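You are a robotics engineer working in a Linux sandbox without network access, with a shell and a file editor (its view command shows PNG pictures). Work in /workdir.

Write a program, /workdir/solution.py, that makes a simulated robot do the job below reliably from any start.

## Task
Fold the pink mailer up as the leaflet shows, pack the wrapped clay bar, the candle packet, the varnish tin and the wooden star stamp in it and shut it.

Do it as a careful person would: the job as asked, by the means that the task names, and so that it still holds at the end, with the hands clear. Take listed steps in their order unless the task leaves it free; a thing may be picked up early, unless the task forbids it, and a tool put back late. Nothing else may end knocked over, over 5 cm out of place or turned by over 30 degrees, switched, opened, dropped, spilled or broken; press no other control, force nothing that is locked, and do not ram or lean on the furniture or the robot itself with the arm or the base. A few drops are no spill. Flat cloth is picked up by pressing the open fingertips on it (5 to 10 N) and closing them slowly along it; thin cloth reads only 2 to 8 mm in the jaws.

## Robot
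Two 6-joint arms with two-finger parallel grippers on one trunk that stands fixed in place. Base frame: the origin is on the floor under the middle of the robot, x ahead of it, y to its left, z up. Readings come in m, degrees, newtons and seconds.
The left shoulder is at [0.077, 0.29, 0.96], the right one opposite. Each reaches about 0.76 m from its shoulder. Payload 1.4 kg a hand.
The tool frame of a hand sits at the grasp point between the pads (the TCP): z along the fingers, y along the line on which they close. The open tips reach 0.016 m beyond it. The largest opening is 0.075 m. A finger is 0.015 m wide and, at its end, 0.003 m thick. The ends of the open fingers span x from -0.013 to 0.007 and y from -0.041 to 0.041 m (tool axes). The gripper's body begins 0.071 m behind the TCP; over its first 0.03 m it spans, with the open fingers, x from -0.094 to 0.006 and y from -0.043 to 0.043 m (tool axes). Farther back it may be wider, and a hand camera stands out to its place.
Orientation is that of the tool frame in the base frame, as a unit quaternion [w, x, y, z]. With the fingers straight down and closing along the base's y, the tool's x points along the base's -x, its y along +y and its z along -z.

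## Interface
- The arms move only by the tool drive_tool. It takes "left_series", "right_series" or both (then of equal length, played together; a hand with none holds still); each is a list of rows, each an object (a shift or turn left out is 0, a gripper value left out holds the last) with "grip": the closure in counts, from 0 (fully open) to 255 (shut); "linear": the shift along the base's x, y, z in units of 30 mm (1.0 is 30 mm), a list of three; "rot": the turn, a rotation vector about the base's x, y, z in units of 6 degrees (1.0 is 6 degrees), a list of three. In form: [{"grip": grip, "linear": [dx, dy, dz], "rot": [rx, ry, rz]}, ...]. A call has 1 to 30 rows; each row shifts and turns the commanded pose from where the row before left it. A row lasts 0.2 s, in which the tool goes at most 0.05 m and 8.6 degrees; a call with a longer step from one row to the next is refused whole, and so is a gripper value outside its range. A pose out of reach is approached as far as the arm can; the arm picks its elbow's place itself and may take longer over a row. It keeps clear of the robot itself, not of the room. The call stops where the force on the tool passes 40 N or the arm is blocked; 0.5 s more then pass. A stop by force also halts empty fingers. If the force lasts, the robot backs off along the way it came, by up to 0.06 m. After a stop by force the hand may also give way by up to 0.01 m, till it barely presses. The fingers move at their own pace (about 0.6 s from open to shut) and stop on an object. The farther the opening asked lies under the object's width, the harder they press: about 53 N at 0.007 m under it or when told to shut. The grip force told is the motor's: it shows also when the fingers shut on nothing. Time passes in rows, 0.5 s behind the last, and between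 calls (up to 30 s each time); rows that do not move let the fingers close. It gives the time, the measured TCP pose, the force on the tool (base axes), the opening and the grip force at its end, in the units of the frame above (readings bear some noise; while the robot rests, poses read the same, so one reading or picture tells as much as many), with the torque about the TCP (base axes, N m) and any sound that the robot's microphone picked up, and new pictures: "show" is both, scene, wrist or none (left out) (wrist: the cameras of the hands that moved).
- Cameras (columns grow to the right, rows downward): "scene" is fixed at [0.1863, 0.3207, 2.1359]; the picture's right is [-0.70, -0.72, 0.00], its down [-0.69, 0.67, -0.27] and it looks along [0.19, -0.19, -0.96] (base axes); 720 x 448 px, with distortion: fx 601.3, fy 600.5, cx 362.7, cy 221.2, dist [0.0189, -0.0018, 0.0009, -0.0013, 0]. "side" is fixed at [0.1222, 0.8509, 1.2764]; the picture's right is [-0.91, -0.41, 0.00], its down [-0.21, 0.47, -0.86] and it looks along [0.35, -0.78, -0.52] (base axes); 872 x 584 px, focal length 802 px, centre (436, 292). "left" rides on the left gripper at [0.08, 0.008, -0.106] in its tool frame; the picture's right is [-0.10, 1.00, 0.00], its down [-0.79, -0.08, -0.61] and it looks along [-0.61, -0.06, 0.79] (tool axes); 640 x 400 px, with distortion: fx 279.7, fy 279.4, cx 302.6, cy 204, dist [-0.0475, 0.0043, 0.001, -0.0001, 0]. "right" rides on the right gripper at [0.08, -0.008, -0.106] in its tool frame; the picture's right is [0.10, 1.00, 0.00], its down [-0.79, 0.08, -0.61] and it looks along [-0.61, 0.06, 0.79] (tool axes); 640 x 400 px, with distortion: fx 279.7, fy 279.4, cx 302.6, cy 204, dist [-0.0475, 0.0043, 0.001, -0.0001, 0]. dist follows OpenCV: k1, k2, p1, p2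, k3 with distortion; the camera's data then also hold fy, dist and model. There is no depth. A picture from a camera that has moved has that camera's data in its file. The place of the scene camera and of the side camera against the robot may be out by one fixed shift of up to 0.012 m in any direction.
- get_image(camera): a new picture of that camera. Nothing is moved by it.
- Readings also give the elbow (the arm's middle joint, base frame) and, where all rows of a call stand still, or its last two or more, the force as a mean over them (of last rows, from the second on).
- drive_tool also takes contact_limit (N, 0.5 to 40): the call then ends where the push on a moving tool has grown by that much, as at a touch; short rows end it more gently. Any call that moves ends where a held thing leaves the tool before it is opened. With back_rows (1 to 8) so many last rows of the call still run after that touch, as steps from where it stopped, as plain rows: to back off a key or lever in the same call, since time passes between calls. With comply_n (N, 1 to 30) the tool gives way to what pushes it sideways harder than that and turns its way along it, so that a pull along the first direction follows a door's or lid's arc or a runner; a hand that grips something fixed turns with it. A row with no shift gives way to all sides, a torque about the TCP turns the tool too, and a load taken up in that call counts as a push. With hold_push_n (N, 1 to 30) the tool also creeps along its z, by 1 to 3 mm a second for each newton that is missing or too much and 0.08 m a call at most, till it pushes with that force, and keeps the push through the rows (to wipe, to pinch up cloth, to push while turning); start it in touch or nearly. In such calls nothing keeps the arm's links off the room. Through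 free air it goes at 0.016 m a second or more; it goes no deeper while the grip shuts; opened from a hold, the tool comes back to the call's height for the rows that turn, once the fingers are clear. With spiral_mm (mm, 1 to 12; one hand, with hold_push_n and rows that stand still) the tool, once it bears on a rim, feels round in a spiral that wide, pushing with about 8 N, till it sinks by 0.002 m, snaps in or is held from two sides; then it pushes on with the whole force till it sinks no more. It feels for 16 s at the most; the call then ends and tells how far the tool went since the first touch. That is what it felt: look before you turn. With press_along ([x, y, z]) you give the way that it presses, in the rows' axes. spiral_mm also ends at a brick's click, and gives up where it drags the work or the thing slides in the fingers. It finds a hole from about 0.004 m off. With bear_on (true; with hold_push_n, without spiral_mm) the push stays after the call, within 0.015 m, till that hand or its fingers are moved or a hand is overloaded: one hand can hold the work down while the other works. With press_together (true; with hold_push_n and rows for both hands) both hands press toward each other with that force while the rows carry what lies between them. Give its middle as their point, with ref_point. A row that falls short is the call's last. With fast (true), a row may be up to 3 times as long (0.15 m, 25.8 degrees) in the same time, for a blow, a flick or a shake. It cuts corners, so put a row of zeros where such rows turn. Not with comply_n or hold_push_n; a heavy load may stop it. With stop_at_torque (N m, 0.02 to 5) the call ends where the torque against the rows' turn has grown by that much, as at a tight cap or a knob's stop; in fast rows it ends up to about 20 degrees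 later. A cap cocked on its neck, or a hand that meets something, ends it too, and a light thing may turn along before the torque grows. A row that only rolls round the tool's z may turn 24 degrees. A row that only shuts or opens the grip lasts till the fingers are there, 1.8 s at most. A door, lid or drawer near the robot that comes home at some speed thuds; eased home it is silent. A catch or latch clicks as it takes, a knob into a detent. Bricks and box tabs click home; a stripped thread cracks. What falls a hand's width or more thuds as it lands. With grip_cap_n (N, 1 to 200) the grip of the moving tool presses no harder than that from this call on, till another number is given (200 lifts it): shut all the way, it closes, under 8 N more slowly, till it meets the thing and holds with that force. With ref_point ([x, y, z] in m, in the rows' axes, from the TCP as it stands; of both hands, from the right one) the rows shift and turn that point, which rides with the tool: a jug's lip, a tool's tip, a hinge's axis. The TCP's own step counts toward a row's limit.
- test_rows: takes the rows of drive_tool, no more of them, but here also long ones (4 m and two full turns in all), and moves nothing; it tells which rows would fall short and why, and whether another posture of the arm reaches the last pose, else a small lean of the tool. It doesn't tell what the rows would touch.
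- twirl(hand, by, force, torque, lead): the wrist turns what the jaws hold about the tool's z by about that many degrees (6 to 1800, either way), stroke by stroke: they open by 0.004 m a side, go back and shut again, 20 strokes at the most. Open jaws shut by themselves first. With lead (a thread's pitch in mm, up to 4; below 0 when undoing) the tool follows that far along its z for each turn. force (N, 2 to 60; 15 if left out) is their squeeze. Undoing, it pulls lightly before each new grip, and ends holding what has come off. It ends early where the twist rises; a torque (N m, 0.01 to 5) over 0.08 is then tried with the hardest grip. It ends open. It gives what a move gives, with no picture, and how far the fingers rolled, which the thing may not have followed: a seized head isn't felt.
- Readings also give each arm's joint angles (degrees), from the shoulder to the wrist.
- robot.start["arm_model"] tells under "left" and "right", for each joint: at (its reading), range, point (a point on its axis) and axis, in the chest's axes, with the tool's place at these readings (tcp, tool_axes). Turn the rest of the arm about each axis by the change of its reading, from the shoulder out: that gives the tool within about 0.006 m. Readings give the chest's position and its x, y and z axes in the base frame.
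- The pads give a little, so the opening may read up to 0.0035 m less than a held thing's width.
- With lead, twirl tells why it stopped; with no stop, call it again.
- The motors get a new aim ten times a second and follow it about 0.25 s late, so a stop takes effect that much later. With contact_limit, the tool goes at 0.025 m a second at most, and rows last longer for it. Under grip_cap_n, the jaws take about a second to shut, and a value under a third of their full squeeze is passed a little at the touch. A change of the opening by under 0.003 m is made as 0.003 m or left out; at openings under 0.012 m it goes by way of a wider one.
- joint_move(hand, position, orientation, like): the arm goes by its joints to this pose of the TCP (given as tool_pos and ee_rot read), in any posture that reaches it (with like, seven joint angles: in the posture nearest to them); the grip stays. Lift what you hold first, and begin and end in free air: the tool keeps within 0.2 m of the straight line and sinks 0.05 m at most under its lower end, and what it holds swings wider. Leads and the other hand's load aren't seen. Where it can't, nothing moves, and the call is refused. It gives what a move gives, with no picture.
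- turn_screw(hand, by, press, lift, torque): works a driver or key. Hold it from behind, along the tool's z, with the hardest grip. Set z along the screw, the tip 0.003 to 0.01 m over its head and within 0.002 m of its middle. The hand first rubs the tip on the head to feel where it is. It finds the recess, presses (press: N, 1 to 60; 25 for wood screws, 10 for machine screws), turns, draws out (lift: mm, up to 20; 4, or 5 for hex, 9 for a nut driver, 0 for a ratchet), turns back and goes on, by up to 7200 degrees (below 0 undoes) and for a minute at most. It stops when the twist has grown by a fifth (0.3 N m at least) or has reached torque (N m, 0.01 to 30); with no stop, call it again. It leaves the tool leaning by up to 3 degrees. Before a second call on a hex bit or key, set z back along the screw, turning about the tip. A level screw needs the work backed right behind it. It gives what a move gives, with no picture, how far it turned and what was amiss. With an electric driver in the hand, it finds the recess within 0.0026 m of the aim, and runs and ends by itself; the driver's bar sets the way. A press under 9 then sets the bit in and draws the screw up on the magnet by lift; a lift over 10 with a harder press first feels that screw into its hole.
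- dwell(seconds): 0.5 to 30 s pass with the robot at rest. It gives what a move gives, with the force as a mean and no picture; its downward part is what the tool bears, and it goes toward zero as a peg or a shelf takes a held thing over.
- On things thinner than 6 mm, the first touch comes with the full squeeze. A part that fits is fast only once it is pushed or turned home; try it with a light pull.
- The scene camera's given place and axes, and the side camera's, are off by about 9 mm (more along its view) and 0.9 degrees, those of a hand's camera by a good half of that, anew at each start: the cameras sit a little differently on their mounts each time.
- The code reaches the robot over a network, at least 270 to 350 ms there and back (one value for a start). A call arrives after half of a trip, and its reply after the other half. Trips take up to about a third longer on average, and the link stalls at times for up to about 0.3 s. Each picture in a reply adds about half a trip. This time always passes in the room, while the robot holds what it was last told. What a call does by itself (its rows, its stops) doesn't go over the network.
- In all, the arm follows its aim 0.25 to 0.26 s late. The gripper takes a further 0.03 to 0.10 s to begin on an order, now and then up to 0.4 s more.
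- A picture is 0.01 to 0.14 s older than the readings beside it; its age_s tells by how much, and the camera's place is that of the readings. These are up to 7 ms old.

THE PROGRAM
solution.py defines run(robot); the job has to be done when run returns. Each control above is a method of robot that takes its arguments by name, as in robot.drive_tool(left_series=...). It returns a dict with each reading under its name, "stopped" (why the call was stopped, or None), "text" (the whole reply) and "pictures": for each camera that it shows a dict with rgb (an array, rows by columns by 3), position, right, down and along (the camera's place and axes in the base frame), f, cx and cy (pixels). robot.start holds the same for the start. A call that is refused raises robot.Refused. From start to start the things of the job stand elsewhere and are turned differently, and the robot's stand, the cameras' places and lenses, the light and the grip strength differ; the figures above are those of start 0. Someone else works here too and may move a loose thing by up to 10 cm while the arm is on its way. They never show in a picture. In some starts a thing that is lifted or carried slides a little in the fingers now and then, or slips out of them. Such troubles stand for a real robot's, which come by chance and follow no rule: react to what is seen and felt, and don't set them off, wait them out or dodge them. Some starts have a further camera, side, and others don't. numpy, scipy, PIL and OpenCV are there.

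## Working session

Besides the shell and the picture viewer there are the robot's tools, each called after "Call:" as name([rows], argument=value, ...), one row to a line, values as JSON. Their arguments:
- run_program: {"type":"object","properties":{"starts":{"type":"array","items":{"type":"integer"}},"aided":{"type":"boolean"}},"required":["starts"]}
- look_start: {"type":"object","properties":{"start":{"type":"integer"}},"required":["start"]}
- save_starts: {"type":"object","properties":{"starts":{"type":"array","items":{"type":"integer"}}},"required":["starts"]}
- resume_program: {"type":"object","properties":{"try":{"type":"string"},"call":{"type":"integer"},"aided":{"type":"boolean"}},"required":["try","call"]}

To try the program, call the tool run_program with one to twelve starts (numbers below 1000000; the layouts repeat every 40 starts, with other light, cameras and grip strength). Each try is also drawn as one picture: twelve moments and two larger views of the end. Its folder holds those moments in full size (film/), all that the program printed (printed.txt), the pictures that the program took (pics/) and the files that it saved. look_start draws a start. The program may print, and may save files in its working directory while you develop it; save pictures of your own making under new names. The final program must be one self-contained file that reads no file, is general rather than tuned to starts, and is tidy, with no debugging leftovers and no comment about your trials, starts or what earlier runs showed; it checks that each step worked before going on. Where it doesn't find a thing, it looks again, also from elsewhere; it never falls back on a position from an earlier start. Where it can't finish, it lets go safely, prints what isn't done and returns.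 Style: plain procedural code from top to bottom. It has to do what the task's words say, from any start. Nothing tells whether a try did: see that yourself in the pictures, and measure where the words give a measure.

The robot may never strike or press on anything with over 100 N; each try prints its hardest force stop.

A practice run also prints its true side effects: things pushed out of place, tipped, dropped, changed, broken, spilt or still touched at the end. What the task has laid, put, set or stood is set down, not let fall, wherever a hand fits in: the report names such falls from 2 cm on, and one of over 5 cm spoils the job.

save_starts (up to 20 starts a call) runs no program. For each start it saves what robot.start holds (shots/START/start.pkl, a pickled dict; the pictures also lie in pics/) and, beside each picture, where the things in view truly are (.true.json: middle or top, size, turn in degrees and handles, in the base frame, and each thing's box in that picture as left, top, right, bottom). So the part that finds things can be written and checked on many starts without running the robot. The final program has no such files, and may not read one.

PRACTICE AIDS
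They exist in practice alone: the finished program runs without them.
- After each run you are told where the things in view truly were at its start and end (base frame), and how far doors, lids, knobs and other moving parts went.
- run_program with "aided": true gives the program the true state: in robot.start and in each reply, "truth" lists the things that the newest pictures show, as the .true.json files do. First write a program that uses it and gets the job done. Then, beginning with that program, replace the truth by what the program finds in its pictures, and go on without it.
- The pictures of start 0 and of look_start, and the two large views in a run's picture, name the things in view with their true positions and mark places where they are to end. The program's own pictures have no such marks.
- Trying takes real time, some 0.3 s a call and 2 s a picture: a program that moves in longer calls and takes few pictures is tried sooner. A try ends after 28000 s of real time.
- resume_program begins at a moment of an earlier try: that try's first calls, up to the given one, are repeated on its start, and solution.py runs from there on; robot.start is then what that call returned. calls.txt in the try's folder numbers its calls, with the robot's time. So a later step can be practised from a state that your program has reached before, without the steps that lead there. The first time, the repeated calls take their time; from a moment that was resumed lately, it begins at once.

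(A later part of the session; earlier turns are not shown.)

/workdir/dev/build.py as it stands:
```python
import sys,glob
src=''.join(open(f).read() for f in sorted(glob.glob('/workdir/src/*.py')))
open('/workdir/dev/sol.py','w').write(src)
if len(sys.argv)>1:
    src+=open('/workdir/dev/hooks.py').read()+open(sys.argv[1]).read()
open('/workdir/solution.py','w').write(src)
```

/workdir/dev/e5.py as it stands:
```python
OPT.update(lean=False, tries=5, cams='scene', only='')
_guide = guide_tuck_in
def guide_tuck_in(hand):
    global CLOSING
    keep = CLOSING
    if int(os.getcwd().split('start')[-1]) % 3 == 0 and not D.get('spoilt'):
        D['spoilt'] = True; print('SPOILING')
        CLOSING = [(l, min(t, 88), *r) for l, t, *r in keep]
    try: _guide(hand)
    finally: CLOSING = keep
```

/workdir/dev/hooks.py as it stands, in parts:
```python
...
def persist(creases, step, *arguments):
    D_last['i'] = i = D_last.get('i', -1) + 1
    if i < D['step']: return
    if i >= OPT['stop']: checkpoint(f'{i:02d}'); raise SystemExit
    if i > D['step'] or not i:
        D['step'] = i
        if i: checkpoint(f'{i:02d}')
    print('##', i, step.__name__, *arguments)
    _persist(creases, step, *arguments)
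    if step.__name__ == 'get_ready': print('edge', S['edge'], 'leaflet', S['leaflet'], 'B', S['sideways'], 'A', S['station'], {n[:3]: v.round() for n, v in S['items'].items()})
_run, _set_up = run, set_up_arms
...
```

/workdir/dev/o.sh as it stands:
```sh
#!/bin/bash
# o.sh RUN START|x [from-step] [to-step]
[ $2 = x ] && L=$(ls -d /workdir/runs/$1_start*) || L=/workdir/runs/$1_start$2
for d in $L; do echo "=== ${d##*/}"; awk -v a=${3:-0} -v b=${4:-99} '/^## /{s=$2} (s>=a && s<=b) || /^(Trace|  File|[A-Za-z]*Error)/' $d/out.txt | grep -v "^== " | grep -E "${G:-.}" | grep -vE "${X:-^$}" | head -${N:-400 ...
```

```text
truly, at the start (base frame, m): pink mailer middle [0.454, -0.072, 0.741], turned 24.0 degrees; wrapped clay bar middle [0.645, 0.224, 0.749], turned -123.0 degrees; pink mailer inside top [0.452, -0.068, 0.743], turned 24.0 degrees; candle packet middle [0.487, 0.376, 0.749], turned 13.0 degrees; varnish tin middle [0.592, -0.219, 0.749], turned 82.0 degrees; wooden star stamp middle [0.47, -0.333, 0.749], turned -48.0 degrees; pink mailer left front ear middle [0.382, -0.195, 0.741], turned to -0.0 degrees (shut 90.0, open 0.0); pink mailer left wall top middle [0.311, -0.134, 0.741], turned to -0.0 degrees (shut 90.0, open 0.0); pink mailer left outer wall middle [0.341, -0.121, 0.741], turned to -0.0 degrees (shut 90.0, open 0.0); pink mailer left inner wall middle [0.281, -0.147, 0.741], turned to -0.0 degrees (shut 90.0, open 0.0); pink mailer front wall middle [0.488, -0.15, 0.741], turned to 0.0 degrees (shut 90.0, open 0.0); pink mailer left back ear middle [0.314, -0.04, 0.741], turned to 0.0 degrees (shut 90.0, open 0.0); roller hand crank middle [0.494, 0.739, 0.761], turned -82.0 degrees; pink mailer back wall middle [0.419, 0.007, 0.741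], turned to -0.0 degrees (shut 90.0, open 0.0); pink mailer right front ear middle [0.593, -0.104, 0.741], turned to -0.0 degrees (shut 90.0, open 0.0); pink mailer left lid wing middle [0.29, 0.044, 0.741], turned to 0.0 degrees (shut 90.0, open 0.0)
truly, at the end (base frame, m): pink mailer middle [0.454, -0.072, 0.741], turned 24.0 degrees; wrapped clay bar middle [0.645, 0.224, 0.749], turned -123.0 degrees; pink mailer inside top [0.452, -0.068, 0.743], turned 24.0 degrees; candle packet middle [0.487, 0.376, 0.749], turned 13.0 degrees; varnish tin middle [0.592, -0.219, 0.749], turned 82.0 degrees; wooden star stamp middle [0.47, -0.333, 0.749], turned -48.0 degrees; pink mailer left front ear middle [0.382, -0.195, 0.741], turned to -0.0 degrees (shut 90.0, open 0.0); pink mailer tuck flap middle [0.353, 0.158, 0.741], turned to -0.0 degrees (shut 90.0, open 0.0); pink mailer left inner wall middle [0.281, -0.147, 0.741], turned to -0.0 degrees (shut 90.0, open 0.0); roller hand crank middle [0.494, 0.739, 0.761], turned -82.0 degrees; pink mailer left wall top middle [0.311, -0.134, 0.741], turned to -0.0 degrees (shut 90.0, open 0.0); pink mailer left outer wall middle [0.341, -0.121, 0.741], turned to -0.0 degrees (shut 90.0, open 0.0)
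truly, parts that move: pink mailer left front ear turns from 90 (shut) to 0 (open) degrees: -0 at the start, -0 to -0 on the way, -0 at the end; pink mailer left wall top turns from 90 (shut) to 0 (open) degrees: -0 at the start, -0 to -0 on the way, -0 at the end; pink mailer left outer wall turns from 90 (shut) to 0 (open) degrees: -0 at the start, -0 to -0 on the way, -0 at the end; pink mailer left inner wall turns from 90 (shut) to 0 (open) degrees: -0 at the start, -0 to -0 on the way, -0 at the end; pink mailer front wall turns from 90 (shut) to 0 (open) degrees: 0 at the start, 0 to 0 on the way, 0 at the end; pink mailer left back ear turns from 90 (shut) to 0 (open) degrees: 0 at the start, 0 to 0 on the way, 0 at the end; pink mailer back wall turns from 90 (shut) to 0 (open) degrees: -0 at the start, -0 to -0 on the way, -0 at the end; pink mailer right front ear turns from 90 (shut) to 0 (open) degrees: -0 at the start, -0 to -0 on the way, -0 at the end

start 110: the program ran to its end; ended at 107 s after 57 calls; force stops 0; side effects: none; picture: runs/092_start110/film.png
truly, at the start (base frame, m): pink mailer middle [0.462, -0.069, 0.741], turned 147.0 degrees; wrapped clay bar middle [0.428, 0.216, 0.749], turned -23.0 degrees; pink mailer inside top [0.46, -0.073, 0.743], turned 147.0 degrees; candle packet middle [0.339, 0.2, 0.749], turned 89.0 degrees; varnish tin middle [0.665, -0.344, 0.749], turned 127.0 degrees; wooden star stamp middle [0.427, -0.48, 0.749], turned -126.0 degrees; pink mailer right inner wall middle [0.304, 0.033, 0.741], turned to 0.0 degrees (shut 90.0, open 0.0); pink mailer right wall top middle [0.331, 0.015, 0.741], turned to 0.0 degrees (shut 90.0, open 0.0); pink mailer tuck flap middle [0.326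, -0.28, 0.741], turned to -0.0 degrees (shut 90.0, open 0.0); pink mailer lid middle [0.369, -0.212, 0.741], turned to -0.0 degrees (shut 90.0, open 0.0); pink mailer right outer wall middle [0.359, -0.002, 0.741], turned to -0.0 degrees (shut 90.0, open 0.0); pink mailer right lid wing middle [0.282, -0.157, 0.741], turned to 0.0 degrees (shut 90.0, open 0.0); pink mailer right back ear middle [0.32, -0.078, 0.741], turned to 0.0 degrees (shut 90.0, open 0.0); pink mailer right front ear middle [0.412, 0.064, 0.741], turned to -0.0 degrees (shut 90.0, open 0.0); pink mailer back wall middle [0.415, -0.142, 0.741], turned to -0.0 degrees (shut 90.0, open 0.0); pink mailer left lid wing middle [0.456, -0.269, 0.741], turned to 0.0 degrees (shut 90.0, open 0.0)
truly, at the end (base frame, m): pink mailer middle [0.462, -0.069, 0.741], turned 147.0 degrees; wrapped clay bar middle [0.428, 0.216, 0.749], turned -23.0 degrees; pink mailer inside top [0.46, -0.073, 0.743], turned 147.0 degrees; candle packet middle [0.339, 0.2, 0.749], turned 89.0 degrees; varnish tin middle [0.665, -0.344, 0.749], turned 127.0 degrees; wooden star stamp middle [0.427, -0.48, 0.749], turned -126.0 degrees; pink mailer tuck flap middle [0.326, -0.28, 0.741], turned to -0.0 degrees (shut 90.0, open 0.0); pink mailer lid middle [0.369, -0.212, 0.741], turned to -0.0 degrees (shut 90.0, open 0.0); pink mailer left lid wing middle [0.456, -0.269, 0.741], turned to 0.0 degrees (shut 90.0, open 0.0); pink mailer right lid wing middle [0.282, -0.157, 0.741], turned to 0.0 degrees (shut 90.0, open 0.0); roller side plate middle [0.56, 0.619, 0.758], turned -90.0 degrees; cheek rest middle [0.56, 0.615, 0.746], turned -90.0 degrees; pink mailer back wall middle [0.415, -0.142, 0.741], turned to -0.0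 degrees (shut 90.0, open 0.0); pink mailer left back ear middle [0.512, -0.203, 0.741], turned to 0.0 degrees (shut 90.0, open 0.0)
truly, parts that move: pink mailer right inner wall turns from 90 (shut) to 0 (open) degrees: 0 at the start, 0 to 0 on the way, 0 at the end; pink mailer right wall top turns from 90 (shut) to 0 (open) degrees: 0 at the start, 0 to 0 on the way, 0 at the end; pink mailer tuck flap turns from 90 (shut) to 0 (open) degrees: -0 at the start, -0 to -0 on the way, -0 at the end; pink mailer lid turns from 90 (shut) to 0 (open) degrees: -0 at the start, -0 to -0 on the way, -0 at the end; pink mailer right outer wall turns from 90 (shut) to 0 (open) degrees: -0 at the start, -0 to -0 on the way, -0 at the end; pink mailer right lid wing turns from 90 (shut) to 0 (open) degrees: 0 at the start, 0 to 0 on the way, 0 at the end; pink mailer right back ear turns from 90 (shut) to 0 (open) degrees: 0 at the start, 0 to 0 on the way, 0 at the end; pink mailer right front ear turns from 90 (shut) to 0 (open) degrees: -0 at the start, -0 to -0 on the way, -0 at the end

start 111: the program ran to its end; ended at 122 s after 68 calls; force stops 0; side effects: none; picture: runs/092_start111/film.png
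truly, at the start (base frame, m): pink mailer middle [0.474, -0.033, 0.741], turned -122.0 degrees; wrapped clay bar middle [0.362, 0.157, 0.749], turned -53.0 degrees; pink mailer inside top [0.478, -0.035, 0.743], turned -122.0 degrees; candle packet middle [0.522, 0.235, 0.749], turned -115.0 degrees; varnish tin middle [0.362, -0.322, 0.749], turned 34.0 degrees; wooden star stamp middle [0.658, -0.295, 0.749], turned 22.0 degrees; pink mailer right inner wall middle [0.374, -0.192, 0.741], turned to 0.0 degrees (shut 90.0, open 0.0); pink mailer right wall top middle [0.391, -0.164, 0.741], turned to 0.0 degrees (shut 90.0, open 0.0); pink mailer right outer wall middle [0.408, -0.137, 0.741], turned to -0.0 degrees (shut 90.0, open 0.0); pink mailer right back ear middle [0.484, -0.175, 0.741], turned to 0.0 degrees (shut 90.0, open 0.0); pink mailer right front ear middle [0.341, -0.084, 0.741], turned to -0.0 degrees (shut 90.0, open 0.0); pink mailer front wall middle [0.402, 0.013, 0.741], turned to 0.0 degrees (shut 90.0, open 0.0); pink mailer right lid wing middle [0.563, -0.212, 0.741], turned to 0.0 degrees (shut 90.0, open 0.0); pink mailer left front ear middle [0.464, 0.11, 0.741], turned to -0.0 degrees (shut 90.0, open 0.0); pink mailer back wall middle [0.547, -0.079, 0.741], turned to -0.0 degrees (shut 90.0, open 0.0); pink mailer left outer wall middle [0.54, 0.071, 0.741], turned to -0.0 degrees (shut 90.0, open 0.0)
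truly, at the end (base frame, m): pink mailer middle [0.474, -0.033, 0.741], turned -122.0 degrees; wrapped clay bar middle [0.362, 0.157, 0.749], turned -53.0 degrees; pink mailer inside top [0.478, -0.035, 0.743], turned -122.0 degrees; candle packet middle [0.522, 0.235, 0.749], turned -115.0 degrees; varnish tin middle [0.362, -0.322, 0.749], turned 34.0 degrees; wooden star stamp middle [0.658, -0.295, 0.749], turned 22.0 degrees; roller hand crank middle [0.494, 0.588, 0.761], turned -82.0 degrees; pink mailer right inner wall middle [0.374, -0.192, 0.741], turned to 0.0 degrees (shut 90.0, open 0.0); pink mailer right wall top middle [0.391, -0.164, 0.741], turned to 0.0 degrees (shut 90.0, open 0.0); roller side plate middle [0.61, 0.619, 0.758], turned -90.0 degrees
truly, parts that move: pink mailer right inner wall turns from 90 (shut) to 0 (open) degrees: 0 at the start, 0 to 0 on the way, 0 at the end; pink mailer right wall top turns from 90 (shut) to 0 (open) degrees: 0 at the start, 0 to 0 on the way, 0 at the end; pink mailer right outer wall turns from 90 (shut) to 0 (open) degrees: -0 at the start, -0 to -0 on the way, -0 at the end; pink mailer right back ear turns from 90 (shut) to 0 (open) degrees: 0 at the start, 0 to 0 on the way, 0 at the end; pink mailer right front ear turns from 90 (shut) to 0 (open) degrees: -0 at the start, -0 to -0 on the way, -0 at the end; pink mailer front wall turns from 90 (shut) to 0 (open) degrees: 0 at the start, 0 to 0 on the way, 0 at the end; pink mailer right lid wing turns from 90 (shut) to 0 (open) degrees: 0 at the start, 0 to 0 on the way, 0 at the end; pink mailer left front ear turns from 90 (shut) to 0 (open) degrees: -0 at the start, -0 to -0 on the way, -0 at the end

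start 112: the program ran to its end; ended at 102 s after 57 calls; force stops 0; side effects: none; picture: runs/092_start112/film.png
truly, at the start (base frame, m): pink mailer middle [0.361, -0.179, 0.741], turned -6.0 degrees; wrapped clay bar middle [0.277, 0.112, 0.749], turned 166.0 degrees; pink mailer inside top [0.361, -0.175, 0.743], turned -6.0 degrees; candle packet middle [0.369, 0.177, 0.749], turned 19.0 degrees; varnish tin middle [0.287, -0.373, 0.749], turned 93.0 degrees; wooden star stamp middle [0.392, -0.37, 0.749], turned -113.0 degrees; pink mailer front wall middle [0.351, -0.265, 0.741], turned to 0.0 degrees (shut 90.0, open 0.0); pink mailer left lid wing middle [0.277, 0.002, 0.741], turned to 0.0 degrees (shut 90.0, open 0.0); pink mailer left front ear middle [0.237, -0.251, 0.741], turned to -0.0 degrees (shut 90.0, open 0.0); pink mailer right front ear middle [0.466, -0.276, 0.741], turned to -0.0 degrees (shut 90.0, open 0.0); pink mailer left back ear middle [0.256, -0.083, 0.741], turned to 0.0 degrees (shut 90.0, open 0.0); pink mailer lid middle [0.38, -0.01, 0.741], turned to -0.0 degrees (shut 90.0, open 0.0); pink mailer tuck flap middle [0.388, 0.07, 0.741], turned to -0.0 degrees (shut 90.0, open 0.0); pink mailer left outer wall middle [0.239, -0.166, 0.741], turned to -0.0 degrees (shut 90.0, open 0.0); pink mailer right outer wall middle [0.483, -0.193, 0.741], turned to -0.0 degrees (shut 90.0, open 0.0); pink mailer back wall middle [0.37, -0.094, 0.741], turned to -0.0 degrees (shut 90.0, open 0.0)
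truly, at the end (base frame, m): pink mailer middle [0.361, -0.179, 0.741], turned -6.0 degrees; wrapped clay bar middle [0.277, 0.112, 0.749], turned 166.0 degrees; pink mailer inside top [0.361, -0.175, 0.743], turned -6.0 degrees; candle packet middle [0.369, 0.177, 0.749], turned 19.0 degrees; varnish tin middle [0.287, -0.373, 0.749], turned 93.0 degrees; wooden star stamp middle [0.392, -0.37, 0.749], turned -113.0 degrees; roller side plate middle [0.46, 0.619, 0.758], turned -90.0 degrees; pink mailer left front ear middle [0.237, -0.251, 0.741], turned to -0.0 degrees (shut 90.0, open 0.0); pink mailer front wall middle [0.351, -0.265, 0.741], turned to 0.0 degrees (shut 90.0, open 0.0); pink mailer right front ear middle [0.466, -0.276, 0.741], turned to -0.0 degrees (shut 90.0, open 0.0); pink mailer left outer wall middle [0.239, -0.166, 0.741], turned to -0.0 degrees (shut 90.0, open 0.0); pink mailer left wall top middle [0.206, -0.162, 0.741], turned to 0.0 degrees (shut 90.0, open 0.0); pink mailer left inner wall middle [0.174, -0.159, 0.741], turned to 0.0 degrees (shut 90.0, open 0.0); pink mailer right outer wall middle [0.483, -0.193, 0.741], turned to -0.0 degrees (shut 90.0, open 0.0)
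truly, parts that move: pink mailer front wall turns from 90 (shut) to 0 (open) degrees: 0 at the start, 0 to 0 on the way, 0 at the end; pink mailer left lid wing turns from 90 (shut) to 0 (open) degrees: 0 at the start, 0 to 0 on the way, 0 at the end; pink mailer left front ear turns from 90 (shut) to 0 (open) degrees: -0 at the start, -0 to -0 on the way, -0 at the end; pink mailer right front ear turns from 90 (shut) to 0 (open) degrees: -0 at the start, -0 to -0 on the way, -0 at the end; pink mailer left back ear turns from 90 (shut) to 0 (open) degrees: 0 at the start, 0 to 0 on the way, 0 at the end; pink mailer lid turns from 90 (shut) to 0 (open) degrees: -0 at the start, -0 to -0 on the way, -0 at the end; pink mailer tuck flap turns from 90 (shut) to 0 (open) degrees: -0 at the start, -0 to -0 on the way, -0 at the end; pink mailer left outer wall turns from 90 (shut) to 0 (open) degrees: -0 at the start, -0 to -0 on the way, -0 at the end

start 113: the program ran to its end; ended at 111 s after 62 calls; force stops 0; side effects: none; picture: runs/092_start113/film.png
truly, at the start (base frame, m): pink mailer middle [0.293, -0.08, 0.741], turned -114.0 degrees; wrapped clay bar middle [0.501, 0.096, 0.749], turned 178.0 degrees; pink mailer inside top [0.297, -0.082, 0.743], turned -114.0 degrees; candle packet middle [0.234, 0.137, 0.749], turned 53.0 degrees; varnish tin middle [0.434, -0.481, 0.749], turned -30.0 degrees; wooden star stamp middle [0.277, -0.452, 0.749], turned 58.0 degrees; pink mailer left front ear middle [0.262, 0.059, 0.741], turned to -0.0 degrees (shut 90.0, open 0.0); pink mailer left outer wall middle [0.343, 0.033, 0.741], turned to -0.0 degrees (shut 90.0, open 0.0); pink mailer front wall middle [0.215, -0.046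, 0.741], turned to 0.0 degrees (shut 90.0, open 0.0); pink mailer left wall top middle [0.356, 0.063, 0.741], turned to 0.0 degrees (shut 90.0, open 0.0); pink mailer left inner wall middle [0.369, 0.092, 0.741], turned to 0.0 degrees (shut 90.0, open 0.0); pink mailer left back ear middle [0.417, -0.009, 0.741], turned to 0.0 degrees (shut 90.0, open 0.0); pink mailer back wall middle [0.372, -0.115, 0.741], turned to -0.0 degrees (shut 90.0, open 0.0); pink mailer right front ear middle [0.169, -0.151, 0.741], turned to -0.0 degrees (shut 90.0, open 0.0); pink mailer right back ear middle [0.325, -0.219, 0.741], turned to 0.0 degrees (shut 90.0, open 0.0); pink mailer right wall top middle [0.231, -0.223, 0.741], turned to 0.0 degrees (shut 90.0, open 0.0)
truly, at the end (base frame, m): pink mailer middle [0.293, -0.08, 0.741], turned -114.0 degrees; wrapped clay bar middle [0.501, 0.096, 0.749], turned 178.0 degrees; pink mailer inside top [0.297, -0.082, 0.743], turned -114.0 degrees; candle packet middle [0.234, 0.137, 0.749], turned 53.0 degrees; varnish tin middle [0.434, -0.481, 0.749], turned -30.0 degrees; wooden star stamp middle [0.277, -0.452, 0.749], turned 58.0 degrees; roller hand crank middle [0.344, 0.539, 0.761], turned -82.0 degrees; roller side plate middle [0.46, 0.569, 0.758], turned -90.0 degrees; cheek rest middle [0.46, 0.565, 0.746], turned -90.0 degrees; pink mailer right inner wall middle [0.218, -0.252, 0.741], turned to 0.0 degrees (shut 90.0, open 0.0); pink mailer right wall top middle [0.231, -0.223, 0.741], turned to 0.0 degrees (shut 90.0, open 0.0); pink mailer right back ear middle [0.325, -0.219, 0.741], turned to 0.0 degrees (shut 90.0, open 0.0); pink mailer right lid wing middle [0.408, -0.244, 0.741], turned to 0.0 degrees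 (shut 90.0, open 0.0); pink mailer right outer wall middle [0.244, -0.193, 0.741], turned to -0.0 degrees (shut 90.0, open 0.0); pink mailer right front ear middle [0.169, -0.151, 0.741], turned to -0.0 degrees (shut 90.0, open 0.0)
truly, parts that move: pink mailer left front ear turns from 90 (shut) to 0 (open) degrees: -0 at the start, -0 to -0 on the way, -0 at the end; pink mailer left outer wall turns from 90 (shut) to 0 (open) degrees: -0 at the start, -0 to -0 on the way, -0 at the end; pink mailer front wall turns from 90 (shut) to 0 (open) degrees: 0 at the start, 0 to 0 on the way, 0 at the end; pink mailer left wall top turns from 90 (shut) to 0 (open) degrees: 0 at the start, 0 to 0 on the way, 0 at the end; pink mailer left inner wall turns from 90 (shut) to 0 (open) degrees: 0 at the start, 0 to 0 on the way, 0 at the end; pink mailer left back ear turns from 90 (shut) to 0 (open) degrees: 0 at the start, 0 to 0 on the way, 0 at the end; pink mailer back wall turns from 90 (shut) to 0 (open) degrees: -0 at the start, -0 to -0 on the way, -0 at the end; pink mailer right front ear turns from 90 (shut) to 0 (open) degrees: -0 at the start, -0 to -0 on the way, -0 at the end

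start 114: the program ran to its end; ended at 104 s after 60 calls; force stops 0; side effects: none; picture: runs/092_start114/film.png
truly, at the start (base frame, m): pink mailer middle [0.398, -0.14, 0.741], turned 112.0 degrees; wrapped clay bar middle [0.228, 0.063, 0.749], turned 17.0 degrees; pink mailer inside top [0.394, -0.141, 0.743], turned 112.0 degrees; candle packet middle [0.425, 0.251, 0.749], turned 96.0 degrees; varnish tin middle [0.399, -0.43, 0.749], turned 113.0 degrees; wooden star stamp middle [0.258, -0.416, 0.749], turned 106.0 degrees; pink mailer right inner wall middle [0.328, 0.035, 0.741], turned to 0.0 degrees (shut 90.0, open 0.0); pink mailer right wall top middle [0.34, 0.005, 0.741], turned to 0.0 degrees (shut 90.0, open 0.0); pink mailer right back ear middle [0.277, -0.064, 0.741], turned to 0.0 degrees (shut 90.0, open 0.0); pink mailer right outer wall middle [0.352, -0.026, 0.741], turned to -0.0 degrees (shut 90.0, open 0.0); pink mailer left lid wing middle [0.277, -0.299, 0.741], turned to 0.0 degrees (shut 90.0, open 0.0); pink mailer left back ear middle [0.361, -0.278, 0.741], turned to 0.0 degrees (shut 90.0, open 0.0); pink mailer right lid wing middle [0.2, -0.107, 0.741], turned to 0.0 degrees (shut 90.0, open 0.0); pink mailer lid middle [0.239, -0.203, 0.741], turned to -0.0 degrees (shut 90.0, open 0.0); pink mailer back wall middle [0.318, -0.172, 0.741], turned to -0.0 degrees (shut 90.0, open 0.0); pink mailer right front ear middle [0.434, -0.002, 0.741], turned to -0.0 degrees (shut 90.0, open 0.0)
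truly, at the end (base frame, m): pink mailer middle [0.398, -0.14, 0.741], turned 112.0 degrees; wrapped clay bar middle [0.228, 0.063, 0.749], turned 17.0 degrees; pink mailer inside top [0.394, -0.141, 0.743], turned 112.0 degrees; candle packet middle [0.425, 0.251, 0.749], turned 96.0 degrees; varnish tin middle [0.399, -0.43, 0.749], turned 113.0 degrees; wooden star stamp middle [0.258, -0.416, 0.749], turned 106.0 degrees; pink mailer left lid wing middle [0.277, -0.299, 0.741], turned to 0.0 degrees (shut 90.0, open 0.0); pink mailer left back ear middle [0.361, -0.278, 0.741], turned to 0.0 degrees (shut 90.0, open 0.0); pink mailer tuck flap middle [0.164, -0.233, 0.741], turned to -0.0 degrees (shut 90.0, open 0.0); pink mailer left inner wall middle [0.467, -0.315, 0.741], turned to 0.0 degrees (shut 90.0, open 0.0); pink mailer left wall top middle [0.455, -0.285, 0.741], turned to 0.0 degrees (shut 90.0, open 0.0); pink mailer lid middle [0.239, -0.203, 0.741], turned to -0.0 degrees (shut 90.0, open 0.0); pink mailer left outer wall middle [0.443, -0.254, 0.741], turned to -0.0 degrees (shut 90.0, open 0.0); pink mailer back wall middle [0.318, -0.172, 0.741], turned to -0.0 degrees (shut 90.0, open 0.0); pink mailer left front ear middle [0.519, -0.215, 0.741], turned to -0.0 degrees (shut 90.0, open 0.0); pink mailer right lid wing middle [0.2, -0.107, 0.741], turned to 0.0 degrees (shut 90.0, open 0.0)
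truly, parts that move: pink mailer right inner wall turns from 90 (shut) to 0 (open) degrees: 0 at the start, 0 to 0 on the way, 0 at the end; pink mailer right wall top turns from 90 (shut) to 0 (open) degrees: 0 at the start, 0 to 0 on the way, 0 at the end; pink mailer right back ear turns from 90 (shut) to 0 (open) degrees: 0 at the start, 0 to 0 on the way, 0 at the end; pink mailer right outer wall turns from 90 (shut) to 0 (open) degrees: -0 at the start, -0 to -0 on the way, -0 at the end; pink mailer left lid wing turns from 90 (shut) to 0 (open) degrees: 0 at the start, 0 to 0 on the way, 0 at the end; pink mailer left back ear turns from 90 (shut) to 0 (open) degrees: 0 at the start, 0 to 0 on the way, 0 at the end; pink mailer right lid wing turns from 90 (shut) to 0 (open) degrees: 0 at the start, 0 to 0 on the way, 0 at the end; pink mailer lid turns from 90 (shut) to 0 (open) degrees: -0 at the start, -0 to -0 on the way, -0 at the end
```

```bash
cd /workdir; G="Setback|   at|Not done|folded, packed|stopped|Trace|Error|SPOIL|END" dev/o.sh 092 x | cut -c1-190
```

```text
=== 092_start100
Traceback (most recent call last):
KeyError: 'station'
=== 092_start103
Traceback (most recent call last):
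KeyError: 'station'
=== 092_start104
Traceback (most recent call last):
KeyError: 'station'
=== 092_start105
Traceback (most recent call last):
KeyError: 'station'
=== 092_start106
Traceback (most recent call last):
KeyError: 'station'
=== 092_start108
Traceback (most recent call last):
KeyError: 'station'
=== 092_start110
Traceback (most recent call last):
KeyError: 'station'
=== 092_start111
Traceback (most recent call last):
KeyError: 'station'
=== 092_start112
Traceback (most recent call last):
KeyError: 'station'
=== 092_start113
Traceback (most recent call last):
KeyError: 'station'
=== 092_start114
Traceback (most recent call last):
KeyError: 'station'
=== 092_start99
Traceback (most recent call last):
KeyError: 'station'
```

```bash
cd /workdir; sed -i "s/'A', S\['station'\]/'A', station(190)/" dev/hooks.py; python3 dev/build.py dev/e5.py; cat > dev/lint.py <<'EOF'
import ast, builtins, re, sys, inspect
src = open(sys.argv[1] if len(sys.argv) > 1 else '/workdir/solution.py').read(); tree = ast.parse(src)
top = set(dir(builtins))
for n in ast.walk(tree):
    if isinstance(n, (ast.Import, ast.ImportFrom)): top |= {(a.asname or a.name).split('.')[0] for a in n.names}
defs = {}
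for n in tree.body:
    if isinstance(n, (ast.FunctionDef, ast.ClassDef)): top.add(n.name); defs.setdefault(n.name, n)
    else: top |= {m.id for m in ast.walk(n) if isinstance(m, ast.Name) and isinstance(m.ctx, ast.Store)}
used = set()
for n in tree.body:
    loc = {m.id for m in ast.walk(n) if isinstance(m, ast.Name) and isinstance(m.ctx, ast.Store)} | {m.arg for m in ast.walk(n) if isinstance(m, ast.arg)}
    loc |= {m.name for m in ast.walk(n) if isinstance(m, (ast.FunctionDef, ast.ExceptHandler)) and m is not n}
    loads = {m.id for m in ast.walk(n) if isinstance(m, ast.Name) and isinstance(m.ctx, ast.Load)}
    used |= loads
    for x in loads - loc - top: print('undefined', x, 'in', getattr(n, 'name', n.lineno))
    if isinstance(n, ast.FunctionDef):
        for x in loc - loads - {'_'}: print('unused local', x, 'in', n.name)
        for x in loc & set(defs) : print('shadows', x, 'in', n.name)
        for c in ast.walk(n):
            if isinstance(c, ast.Call) and isinstance(c.func, ast.Name) and c.func.id in defs and c.func.id not in loc and isinstance(defs[c.func.id], ast.FunctionDef):
                a = defs[c.func.id].args; names = [p.arg for p in a.args]
                if any(isinstance(x, ast.Starred) for x in c.args) or any(k.arg is None for k in c.keywords): continue
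                given = set(names[:len(c.args)]) | {k.arg for k in c.keywords}
                if len(c.args) > len(names) and not a.vararg or set(names[:len(names) - len(a.defaults)]) - given or (not a.kwarg and given - set(names) - {p.arg for p in a.kwonlyargs}):
                    print('bad call', c.func.id, 'line', c.lineno)
print('never used:', [x for x in top - set(dir(builtins)) - used])
read = set(re.findall(r'''S\[["']([\w ]+)["']\](?! = )''', src)); written = set(re.findall(r'''S\[["']([\w ]+)["']\](?:, S\[[^]]+\])* = ''', src))
for m in re.finditer(r'S\.update\((.*?)\)\n', src, re.S): written |= set(re.findall(r'(\w+)=', m[1]))
print('keys read, never written:', read - written - {'left', 'right'}, 'written, never read:', written - read)
EOF
python3 dev/lint.py
```

```text
shadows bearing in joints_for
shadows steps in send
shadows fold in panel_poses
shadows chart in search_mailer
shadows angles in try_creases
shadows state in try_creases
unused local None in run
unused local None in call
unused local b in rep
unused local a in rep
unused local None in run
unused local set_up_arms in run
shadows set_up_arms in run
never used: ['_set_up']
keys read, never written: set() written, never read: set()
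```

Call:
run_program(starts=[99,100,103,104,105,106,108,110,111,112,113,114], aided=true)

```text
start 99: the program ran to its end; ended at 701 s after 345 calls; force stops 1, the hardest at 40 N; side effects: none; picture: runs/093_start99/film.png
truly, at the start (base frame, m): pink mailer middle [0.513, -0.039, 0.741], turned 123.0 degrees; wrapped clay bar middle [0.367, 0.19, 0.749], turned 53.0 degrees; pink mailer inside top [0.509, -0.041, 0.743], turned 123.0 degrees; candle packet middle [0.564, 0.179, 0.749], turned 4.0 degrees; varnish tin middle [0.264, -0.389, 0.749], turned 164.0 degrees; wooden star stamp middle [0.426, -0.32, 0.749], turned 180.0 degrees; pink mailer right lid wing middle [0.312, -0.045, 0.741], turned to 0.0 degrees (shut 90.0, open 0.0); pink mailer right back ear middle [0.379, 0.011, 0.741], turned to 0.0 degrees (shut 90.0, open 0.0); pink mailer right inner wall middle [0.41, 0.119, 0.741], turned to 0.0 degrees (shut 90.0, open 0.0); pink mailer tuck flap middle [0.302, -0.176, 0.741], turned to -0.0 degrees (shut 90.0, open 0.0); pink mailer right wall top middle [0.428, 0.092, 0.741], turned to 0.0 degrees (shut 90.0, open 0.0); pink mailer right outer wall middle [0.446, 0.064, 0.741], turned to -0.0 degrees (shut 90.0, open 0.0); pink mailer left lid wing middle [0.426, -0.219, 0.741], turned to 0.0 degrees (shut 90.0, open 0.0); pink mailer lid middle [0.37, -0.132, 0.741], turned to -0.0 degrees (shut 90.0, open 0.0); pink mailer back wall middle [0.44, -0.086, 0.741], turned to -0.0 degrees (shut 90.0, open 0.0); pink mailer left back ear middle [0.504, -0.181, 0.741], turned to 0.0 degrees (shut 90.0, open 0.0)
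truly, at the end (base frame, m): pink mailer middle [0.459, 0.17, 0.741], turned 166.0 degrees; wrapped clay bar middle [0.394, 0.383, 0.749], turned 58.0 degrees; pink mailer inside top [0.459, 0.166, 0.743], turned 166.0 degrees; candle packet middle [0.514, 0.366, 0.749], turned 53.0 degrees; varnish tin middle [0.264, -0.389, 0.749], turned 164.0 degrees; wooden star stamp middle [0.417, -0.375, 0.749], turned -147.0 degrees; pink mailer right front ear middle [0.364, 0.26, 0.769], turned to -5.7 degrees (shut 90.0, open 0.0); pink mailer right inner wall middle [0.277, 0.216, 0.742], turned to 0.0 degrees (shut 90.0, open 0.0); pink mailer right wall top middle [0.308, 0.208, 0.742], turned to 0.0 degrees (shut 90.0, open 0.0); pink mailer right outer wall middle [0.34, 0.2, 0.742], turned to 0.2 degrees (shut 90.0, open 0.0); pink mailer front wall middle [0.475, 0.229, 0.77], turned to 80.7 degrees (shut 90.0, open 0.0); pink mailer right back ear middle [0.33, 0.127, 0.764], turned to -1.1 degrees (shut 90.0, open 0.0)
truly, parts that move: pink mailer right lid wing turns from 90 (shut) to 0 (open) degrees: 0 at the start, 0 to 0.3 on the way, 0.3 at the end; pink mailer right back ear turns from 90 (shut) to 0 (open) degrees: 0 at the start, -3.5 to 0.2 on the way, -1.1 at the end; pink mailer right inner wall turns from 90 (shut) to 0 (open) degrees: 0 at the start, 0 to 0 on the way, 0 at the end; pink mailer tuck flap turns from 90 (shut) to 0 (open) degrees: -0 at the start, -6.8 to 4.2 on the way, 1.1 at the end; pink mailer right wall top turns from 90 (shut) to 0 (open) degrees: 0 at the start, 0 to 0.1 on the way, 0 at the end; pink mailer right outer wall turns from 90 (shut) to 0 (open) degrees: -0 at the start, -0 to 0.9 on the way, 0.2 at the end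; pink mailer left lid wing turns from 90 (shut) to 0 (open) degrees: 0 at the start, 0 to 0.1 on the way, 0.1 at the end; pink mailer lid turns from 90 (shut) to 0 (open) degrees: -0 at the start, -55.9 to 21.5 on the way, -28.1 at the end

start 100: the program ran to its end; ended at 1109 s after 544 calls; force stops 1, the hardest at 40 N; side effects: kit box front is still touched; kit box right front ear is still touched; picture: runs/093_start100/film.png
truly, at the start (base frame, m): pink mailer middle [0.416, -0.089, 0.741], turned -99.0 degrees; wrapped clay bar middle [0.344, 0.26, 0.749], turned -151.0 degrees; pink mailer inside top [0.42, -0.09, 0.743], turned -99.0 degrees; candle packet middle [0.558, 0.123, 0.749], turned -131.0 degrees; varnish tin middle [0.432, -0.368, 0.749], turned -175.0 degrees; wooden star stamp middle [0.506, -0.332, 0.749], turned 168.0 degrees; pink mailer right front ear middle [0.315, -0.189, 0.741], turned to -0.0 degrees (shut 90.0, open 0.0); pink mailer right outer wall middle [0.397, -0.21, 0.741], turned to -0.0 degrees (shut 90.0, open 0.0); pink mailer right wall top middle [0.392, -0.243, 0.741], turned to 0.0 degrees (shut 90.0, open 0.0); pink mailer right inner wall middle [0.387, -0.275, 0.741], turned to 0.0 degrees (shut 90.0, open 0.0); pink mailer front wall middle [0.332, -0.076, 0.741], turned to 0.0 degrees (shut 90.0, open 0.0); pink mailer right back ear middle [0.482, -0.216, 0.741], turned to 0.0 degrees (shut 90.0, open 0.0); pink mailer left front ear middle [0.351, 0.038, 0.741], turned to -0.0 degrees (shut 90.0, open 0.0); pink mailer back wall middle [0.502, -0.102, 0.741], turned to -0.0 degrees (shut 90.0, open 0.0); pink mailer left wall top middle [0.441, 0.065, 0.741], turned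 to 0.0 degrees (shut 90.0, open 0.0); pink mailer left outer wall middle [0.436, 0.033, 0.741], turned to -0.0 degrees (shut 90.0, open 0.0)
truly, at the end (base frame, m): pink mailer middle [0.441, 0.002, 0.742], turned -90.0 degrees; wrapped clay bar middle [0.412, 0.386, 0.749], turned -121.0 degrees; pink mailer inside top [0.445, 0.002, 0.743], turned -90.0 degrees; candle packet middle [0.508, 0.366, 0.749], turned -126.0 degrees; varnish tin middle [0.356, -0.377, 0.749], turned -136.0 degrees; wooden star stamp middle [0.497, -0.354, 0.749], turned -142.0 degrees; pink mailer right outer wall middle [0.441, -0.113, 0.761], turned to 41.9 degrees (shut 90.0, open 0.0); pink mailer right front ear middle [0.409, -0.087, 0.77], turned to 90.1 degrees (shut 90.0, open 0.0); pink mailer right back ear middle [0.49, -0.098, 0.777], turned to 65.2 degrees (shut 90.0, open 0.0); pink mailer left front ear middle [0.409, 0.091, 0.77], turned to 92.3 degrees (shut 90.0, open 0.0); pink mailer right wall top middle [0.441, -0.137, 0.783], turned to 0.6 degrees (shut 90.0, open 0.0); pink mailer front wall middle [0.385, 0.002, 0.771], turned to 90.2 degrees (shut 90.0, open 0.0); pink mailer right inner wall middle [0.441, -0.161, 0.805], turned to 0.2 degrees (shut 90.0, open 0.0); pink mailer left outer wall middle [0.441, 0.119, 0.759], turned to 36.8 degrees (shut 90.0, open 0.0); pink mailer left wall top middle [0.441, 0.146, 0.779], turned to 0.9 degrees (shut 90.0, open 0.0); pink mailer back wall middle [0.511, 0.002, 0.768], turned to 63.8 degrees (shut 90.0, open 0.0)
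truly, parts that move: pink mailer right front ear turns from 90 (shut) to 0 (open) degrees: -0 at the start, -18.5 to 172 on the way, 90.1 at the end; pink mailer right outer wall turns from 90 (shut) to 0 (open) degrees: -0 at the start, -0 to 85.8 on the way, 41.9 at the end; pink mailer right wall top turns from 90 (shut) to 0 (open) degrees: 0 at the start, 0 to 8.6 on the way, 0.6 at the end; pink mailer right inner wall turns from 90 (shut) to 0 (open) degrees: 0 at the start, 0 to 7.6 on the way, 0.2 at the end; pink mailer front wall turns from 90 (shut) to 0 (open) degrees: 0 at the start, -0.8 to 143.3 on the way, 90.2 at the end; pink mailer right back ear turns from 90 (shut) to 0 (open) degrees: 0 at the start, -0.9 to 145 on the way, 65.2 at the end; pink mailer left front ear turns from 90 (shut) to 0 (open) degrees: -0 at the start, -18.5 to 172 on the way, 92.3 at the end; pink mailer back wall turns from 90 (shut) to 0 (open) degrees: -0 at the start, -0 to 108.5 on the way, 63.8 at the end

start 103: the program ran to its end; ended at 1397 s after 728 calls; force stops 0; side effects: none; picture: runs/093_start103/film.png
truly, at the start (base frame, m): pink mailer middle [0.498, -0.072, 0.741], turned 0.0 degrees; wrapped clay bar middle [0.332, 0.279, 0.749], turned -163.0 degrees; pink mailer inside top [0.498, -0.068, 0.743], turned 0.0 degrees; candle packet middle [0.566, 0.349, 0.749], turned -116.0 degrees; varnish tin middle [0.495, -0.44, 0.749], turned 81.0 degrees; wooden star stamp middle [0.436, -0.322, 0.749], turned -140.0 degrees; pink mailer left front ear middle [0.383, -0.156, 0.741], turned to -0.0 degrees (shut 90.0, open 0.0); pink mailer left wall top middle [0.342, -0.071, 0.741], turned to 0.0 degrees (shut 90.0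, open 0.0); pink mailer left inner wall middle [0.31, -0.071, 0.741], turned to 0.0 degrees (shut 90.0, open 0.0); pink mailer left outer wall middle [0.375, -0.071, 0.741], turned to -0.0 degrees (shut 90.0, open 0.0); pink mailer front wall middle [0.497, -0.158, 0.741], turned to 0.0 degrees (shut 90.0, open 0.0); pink mailer left lid wing middle [0.396, 0.1, 0.741], turned to 0.0 degrees (shut 90.0, open 0.0); pink mailer left back ear middle [0.384, 0.013, 0.741], turned to 0.0 degrees (shut 90.0, open 0.0); pink mailer back wall middle [0.499, 0.014, 0.741], turned to -0.0 degrees (shut 90.0, open 0.0); pink mailer right front ear middle [0.612, -0.158, 0.741], turned to -0.0 degrees (shut 90.0, open 0.0); pink mailer lid middle [0.499, 0.098, 0.741], turned to -0.0 degrees (shut 90.0, open 0.0)
truly, at the end (base frame, m): pink mailer middle [0.44, 0.006, 0.741], turned -68.0 degrees; wrapped clay bar middle [0.459, 0.044, 0.752], turned -66.0 degrees; pink mailer inside top [0.444, 0.008, 0.743], turned -68.0 degrees; candle packet middle [0.407, 0.027, 0.752], turned -73.0 degrees; varnish tin middle [0.48, -0.025, 0.752], turned 119.0 degrees; wooden star stamp middle [0.433, -0.042, 0.752], turned -159.0 degrees; roller hand crank middle [0.444, 0.638, 0.761], turned -82.0 degrees; roller side plate middle [0.56, 0.669, 0.758], turned -90.0 degrees; cheek rest middle [0.56, 0.665, 0.746], turned -90.0 degrees
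truly, parts that move: pink mailer left front ear turns from 90 (shut) to 0 (open) degrees: -0 at the start, -1.6 to 168 on the way, 89.5 at the end; pink mailer left wall top turns from 90 (shut) to 0 (open) degrees: 0 at the start, 0 to 99.5 on the way, 87.9 at the end; pink mailer left inner wall turns from 90 (shut) to 0 (open) degrees: 0 at the start, 0 to 110.2 on the way, 91.4 at the end; pink mailer left outer wall turns from 90 (shut) to 0 (open) degrees: -0 at the start, -0 to 90.5 on the way, 89.5 at the end; pink mailer front wall turns from 90 (shut) to 0 (open) degrees: 0 at the start, -0.4 to 135.1 on the way, 89.4 at the end; pink mailer left lid wing turns from 90 (shut) to 0 (open) degrees: 0 at the start, 0 to 172 on the way, 103.3 at the end; pink mailer left back ear turns from 90 (shut) to 0 (open) degrees: 0 at the start, -1.7 to 154.5 on the way, 89.5 at the end; pink mailer back wall turns from 90 (shut) to 0 (open) degrees: -0 at the start, -0 to 141.4 on the way, 91 at the end

start 104: the program ran to its end; ended at 1309 s after 678 calls; force stops 0; side effects: none; picture: runs/093_start104/film.png
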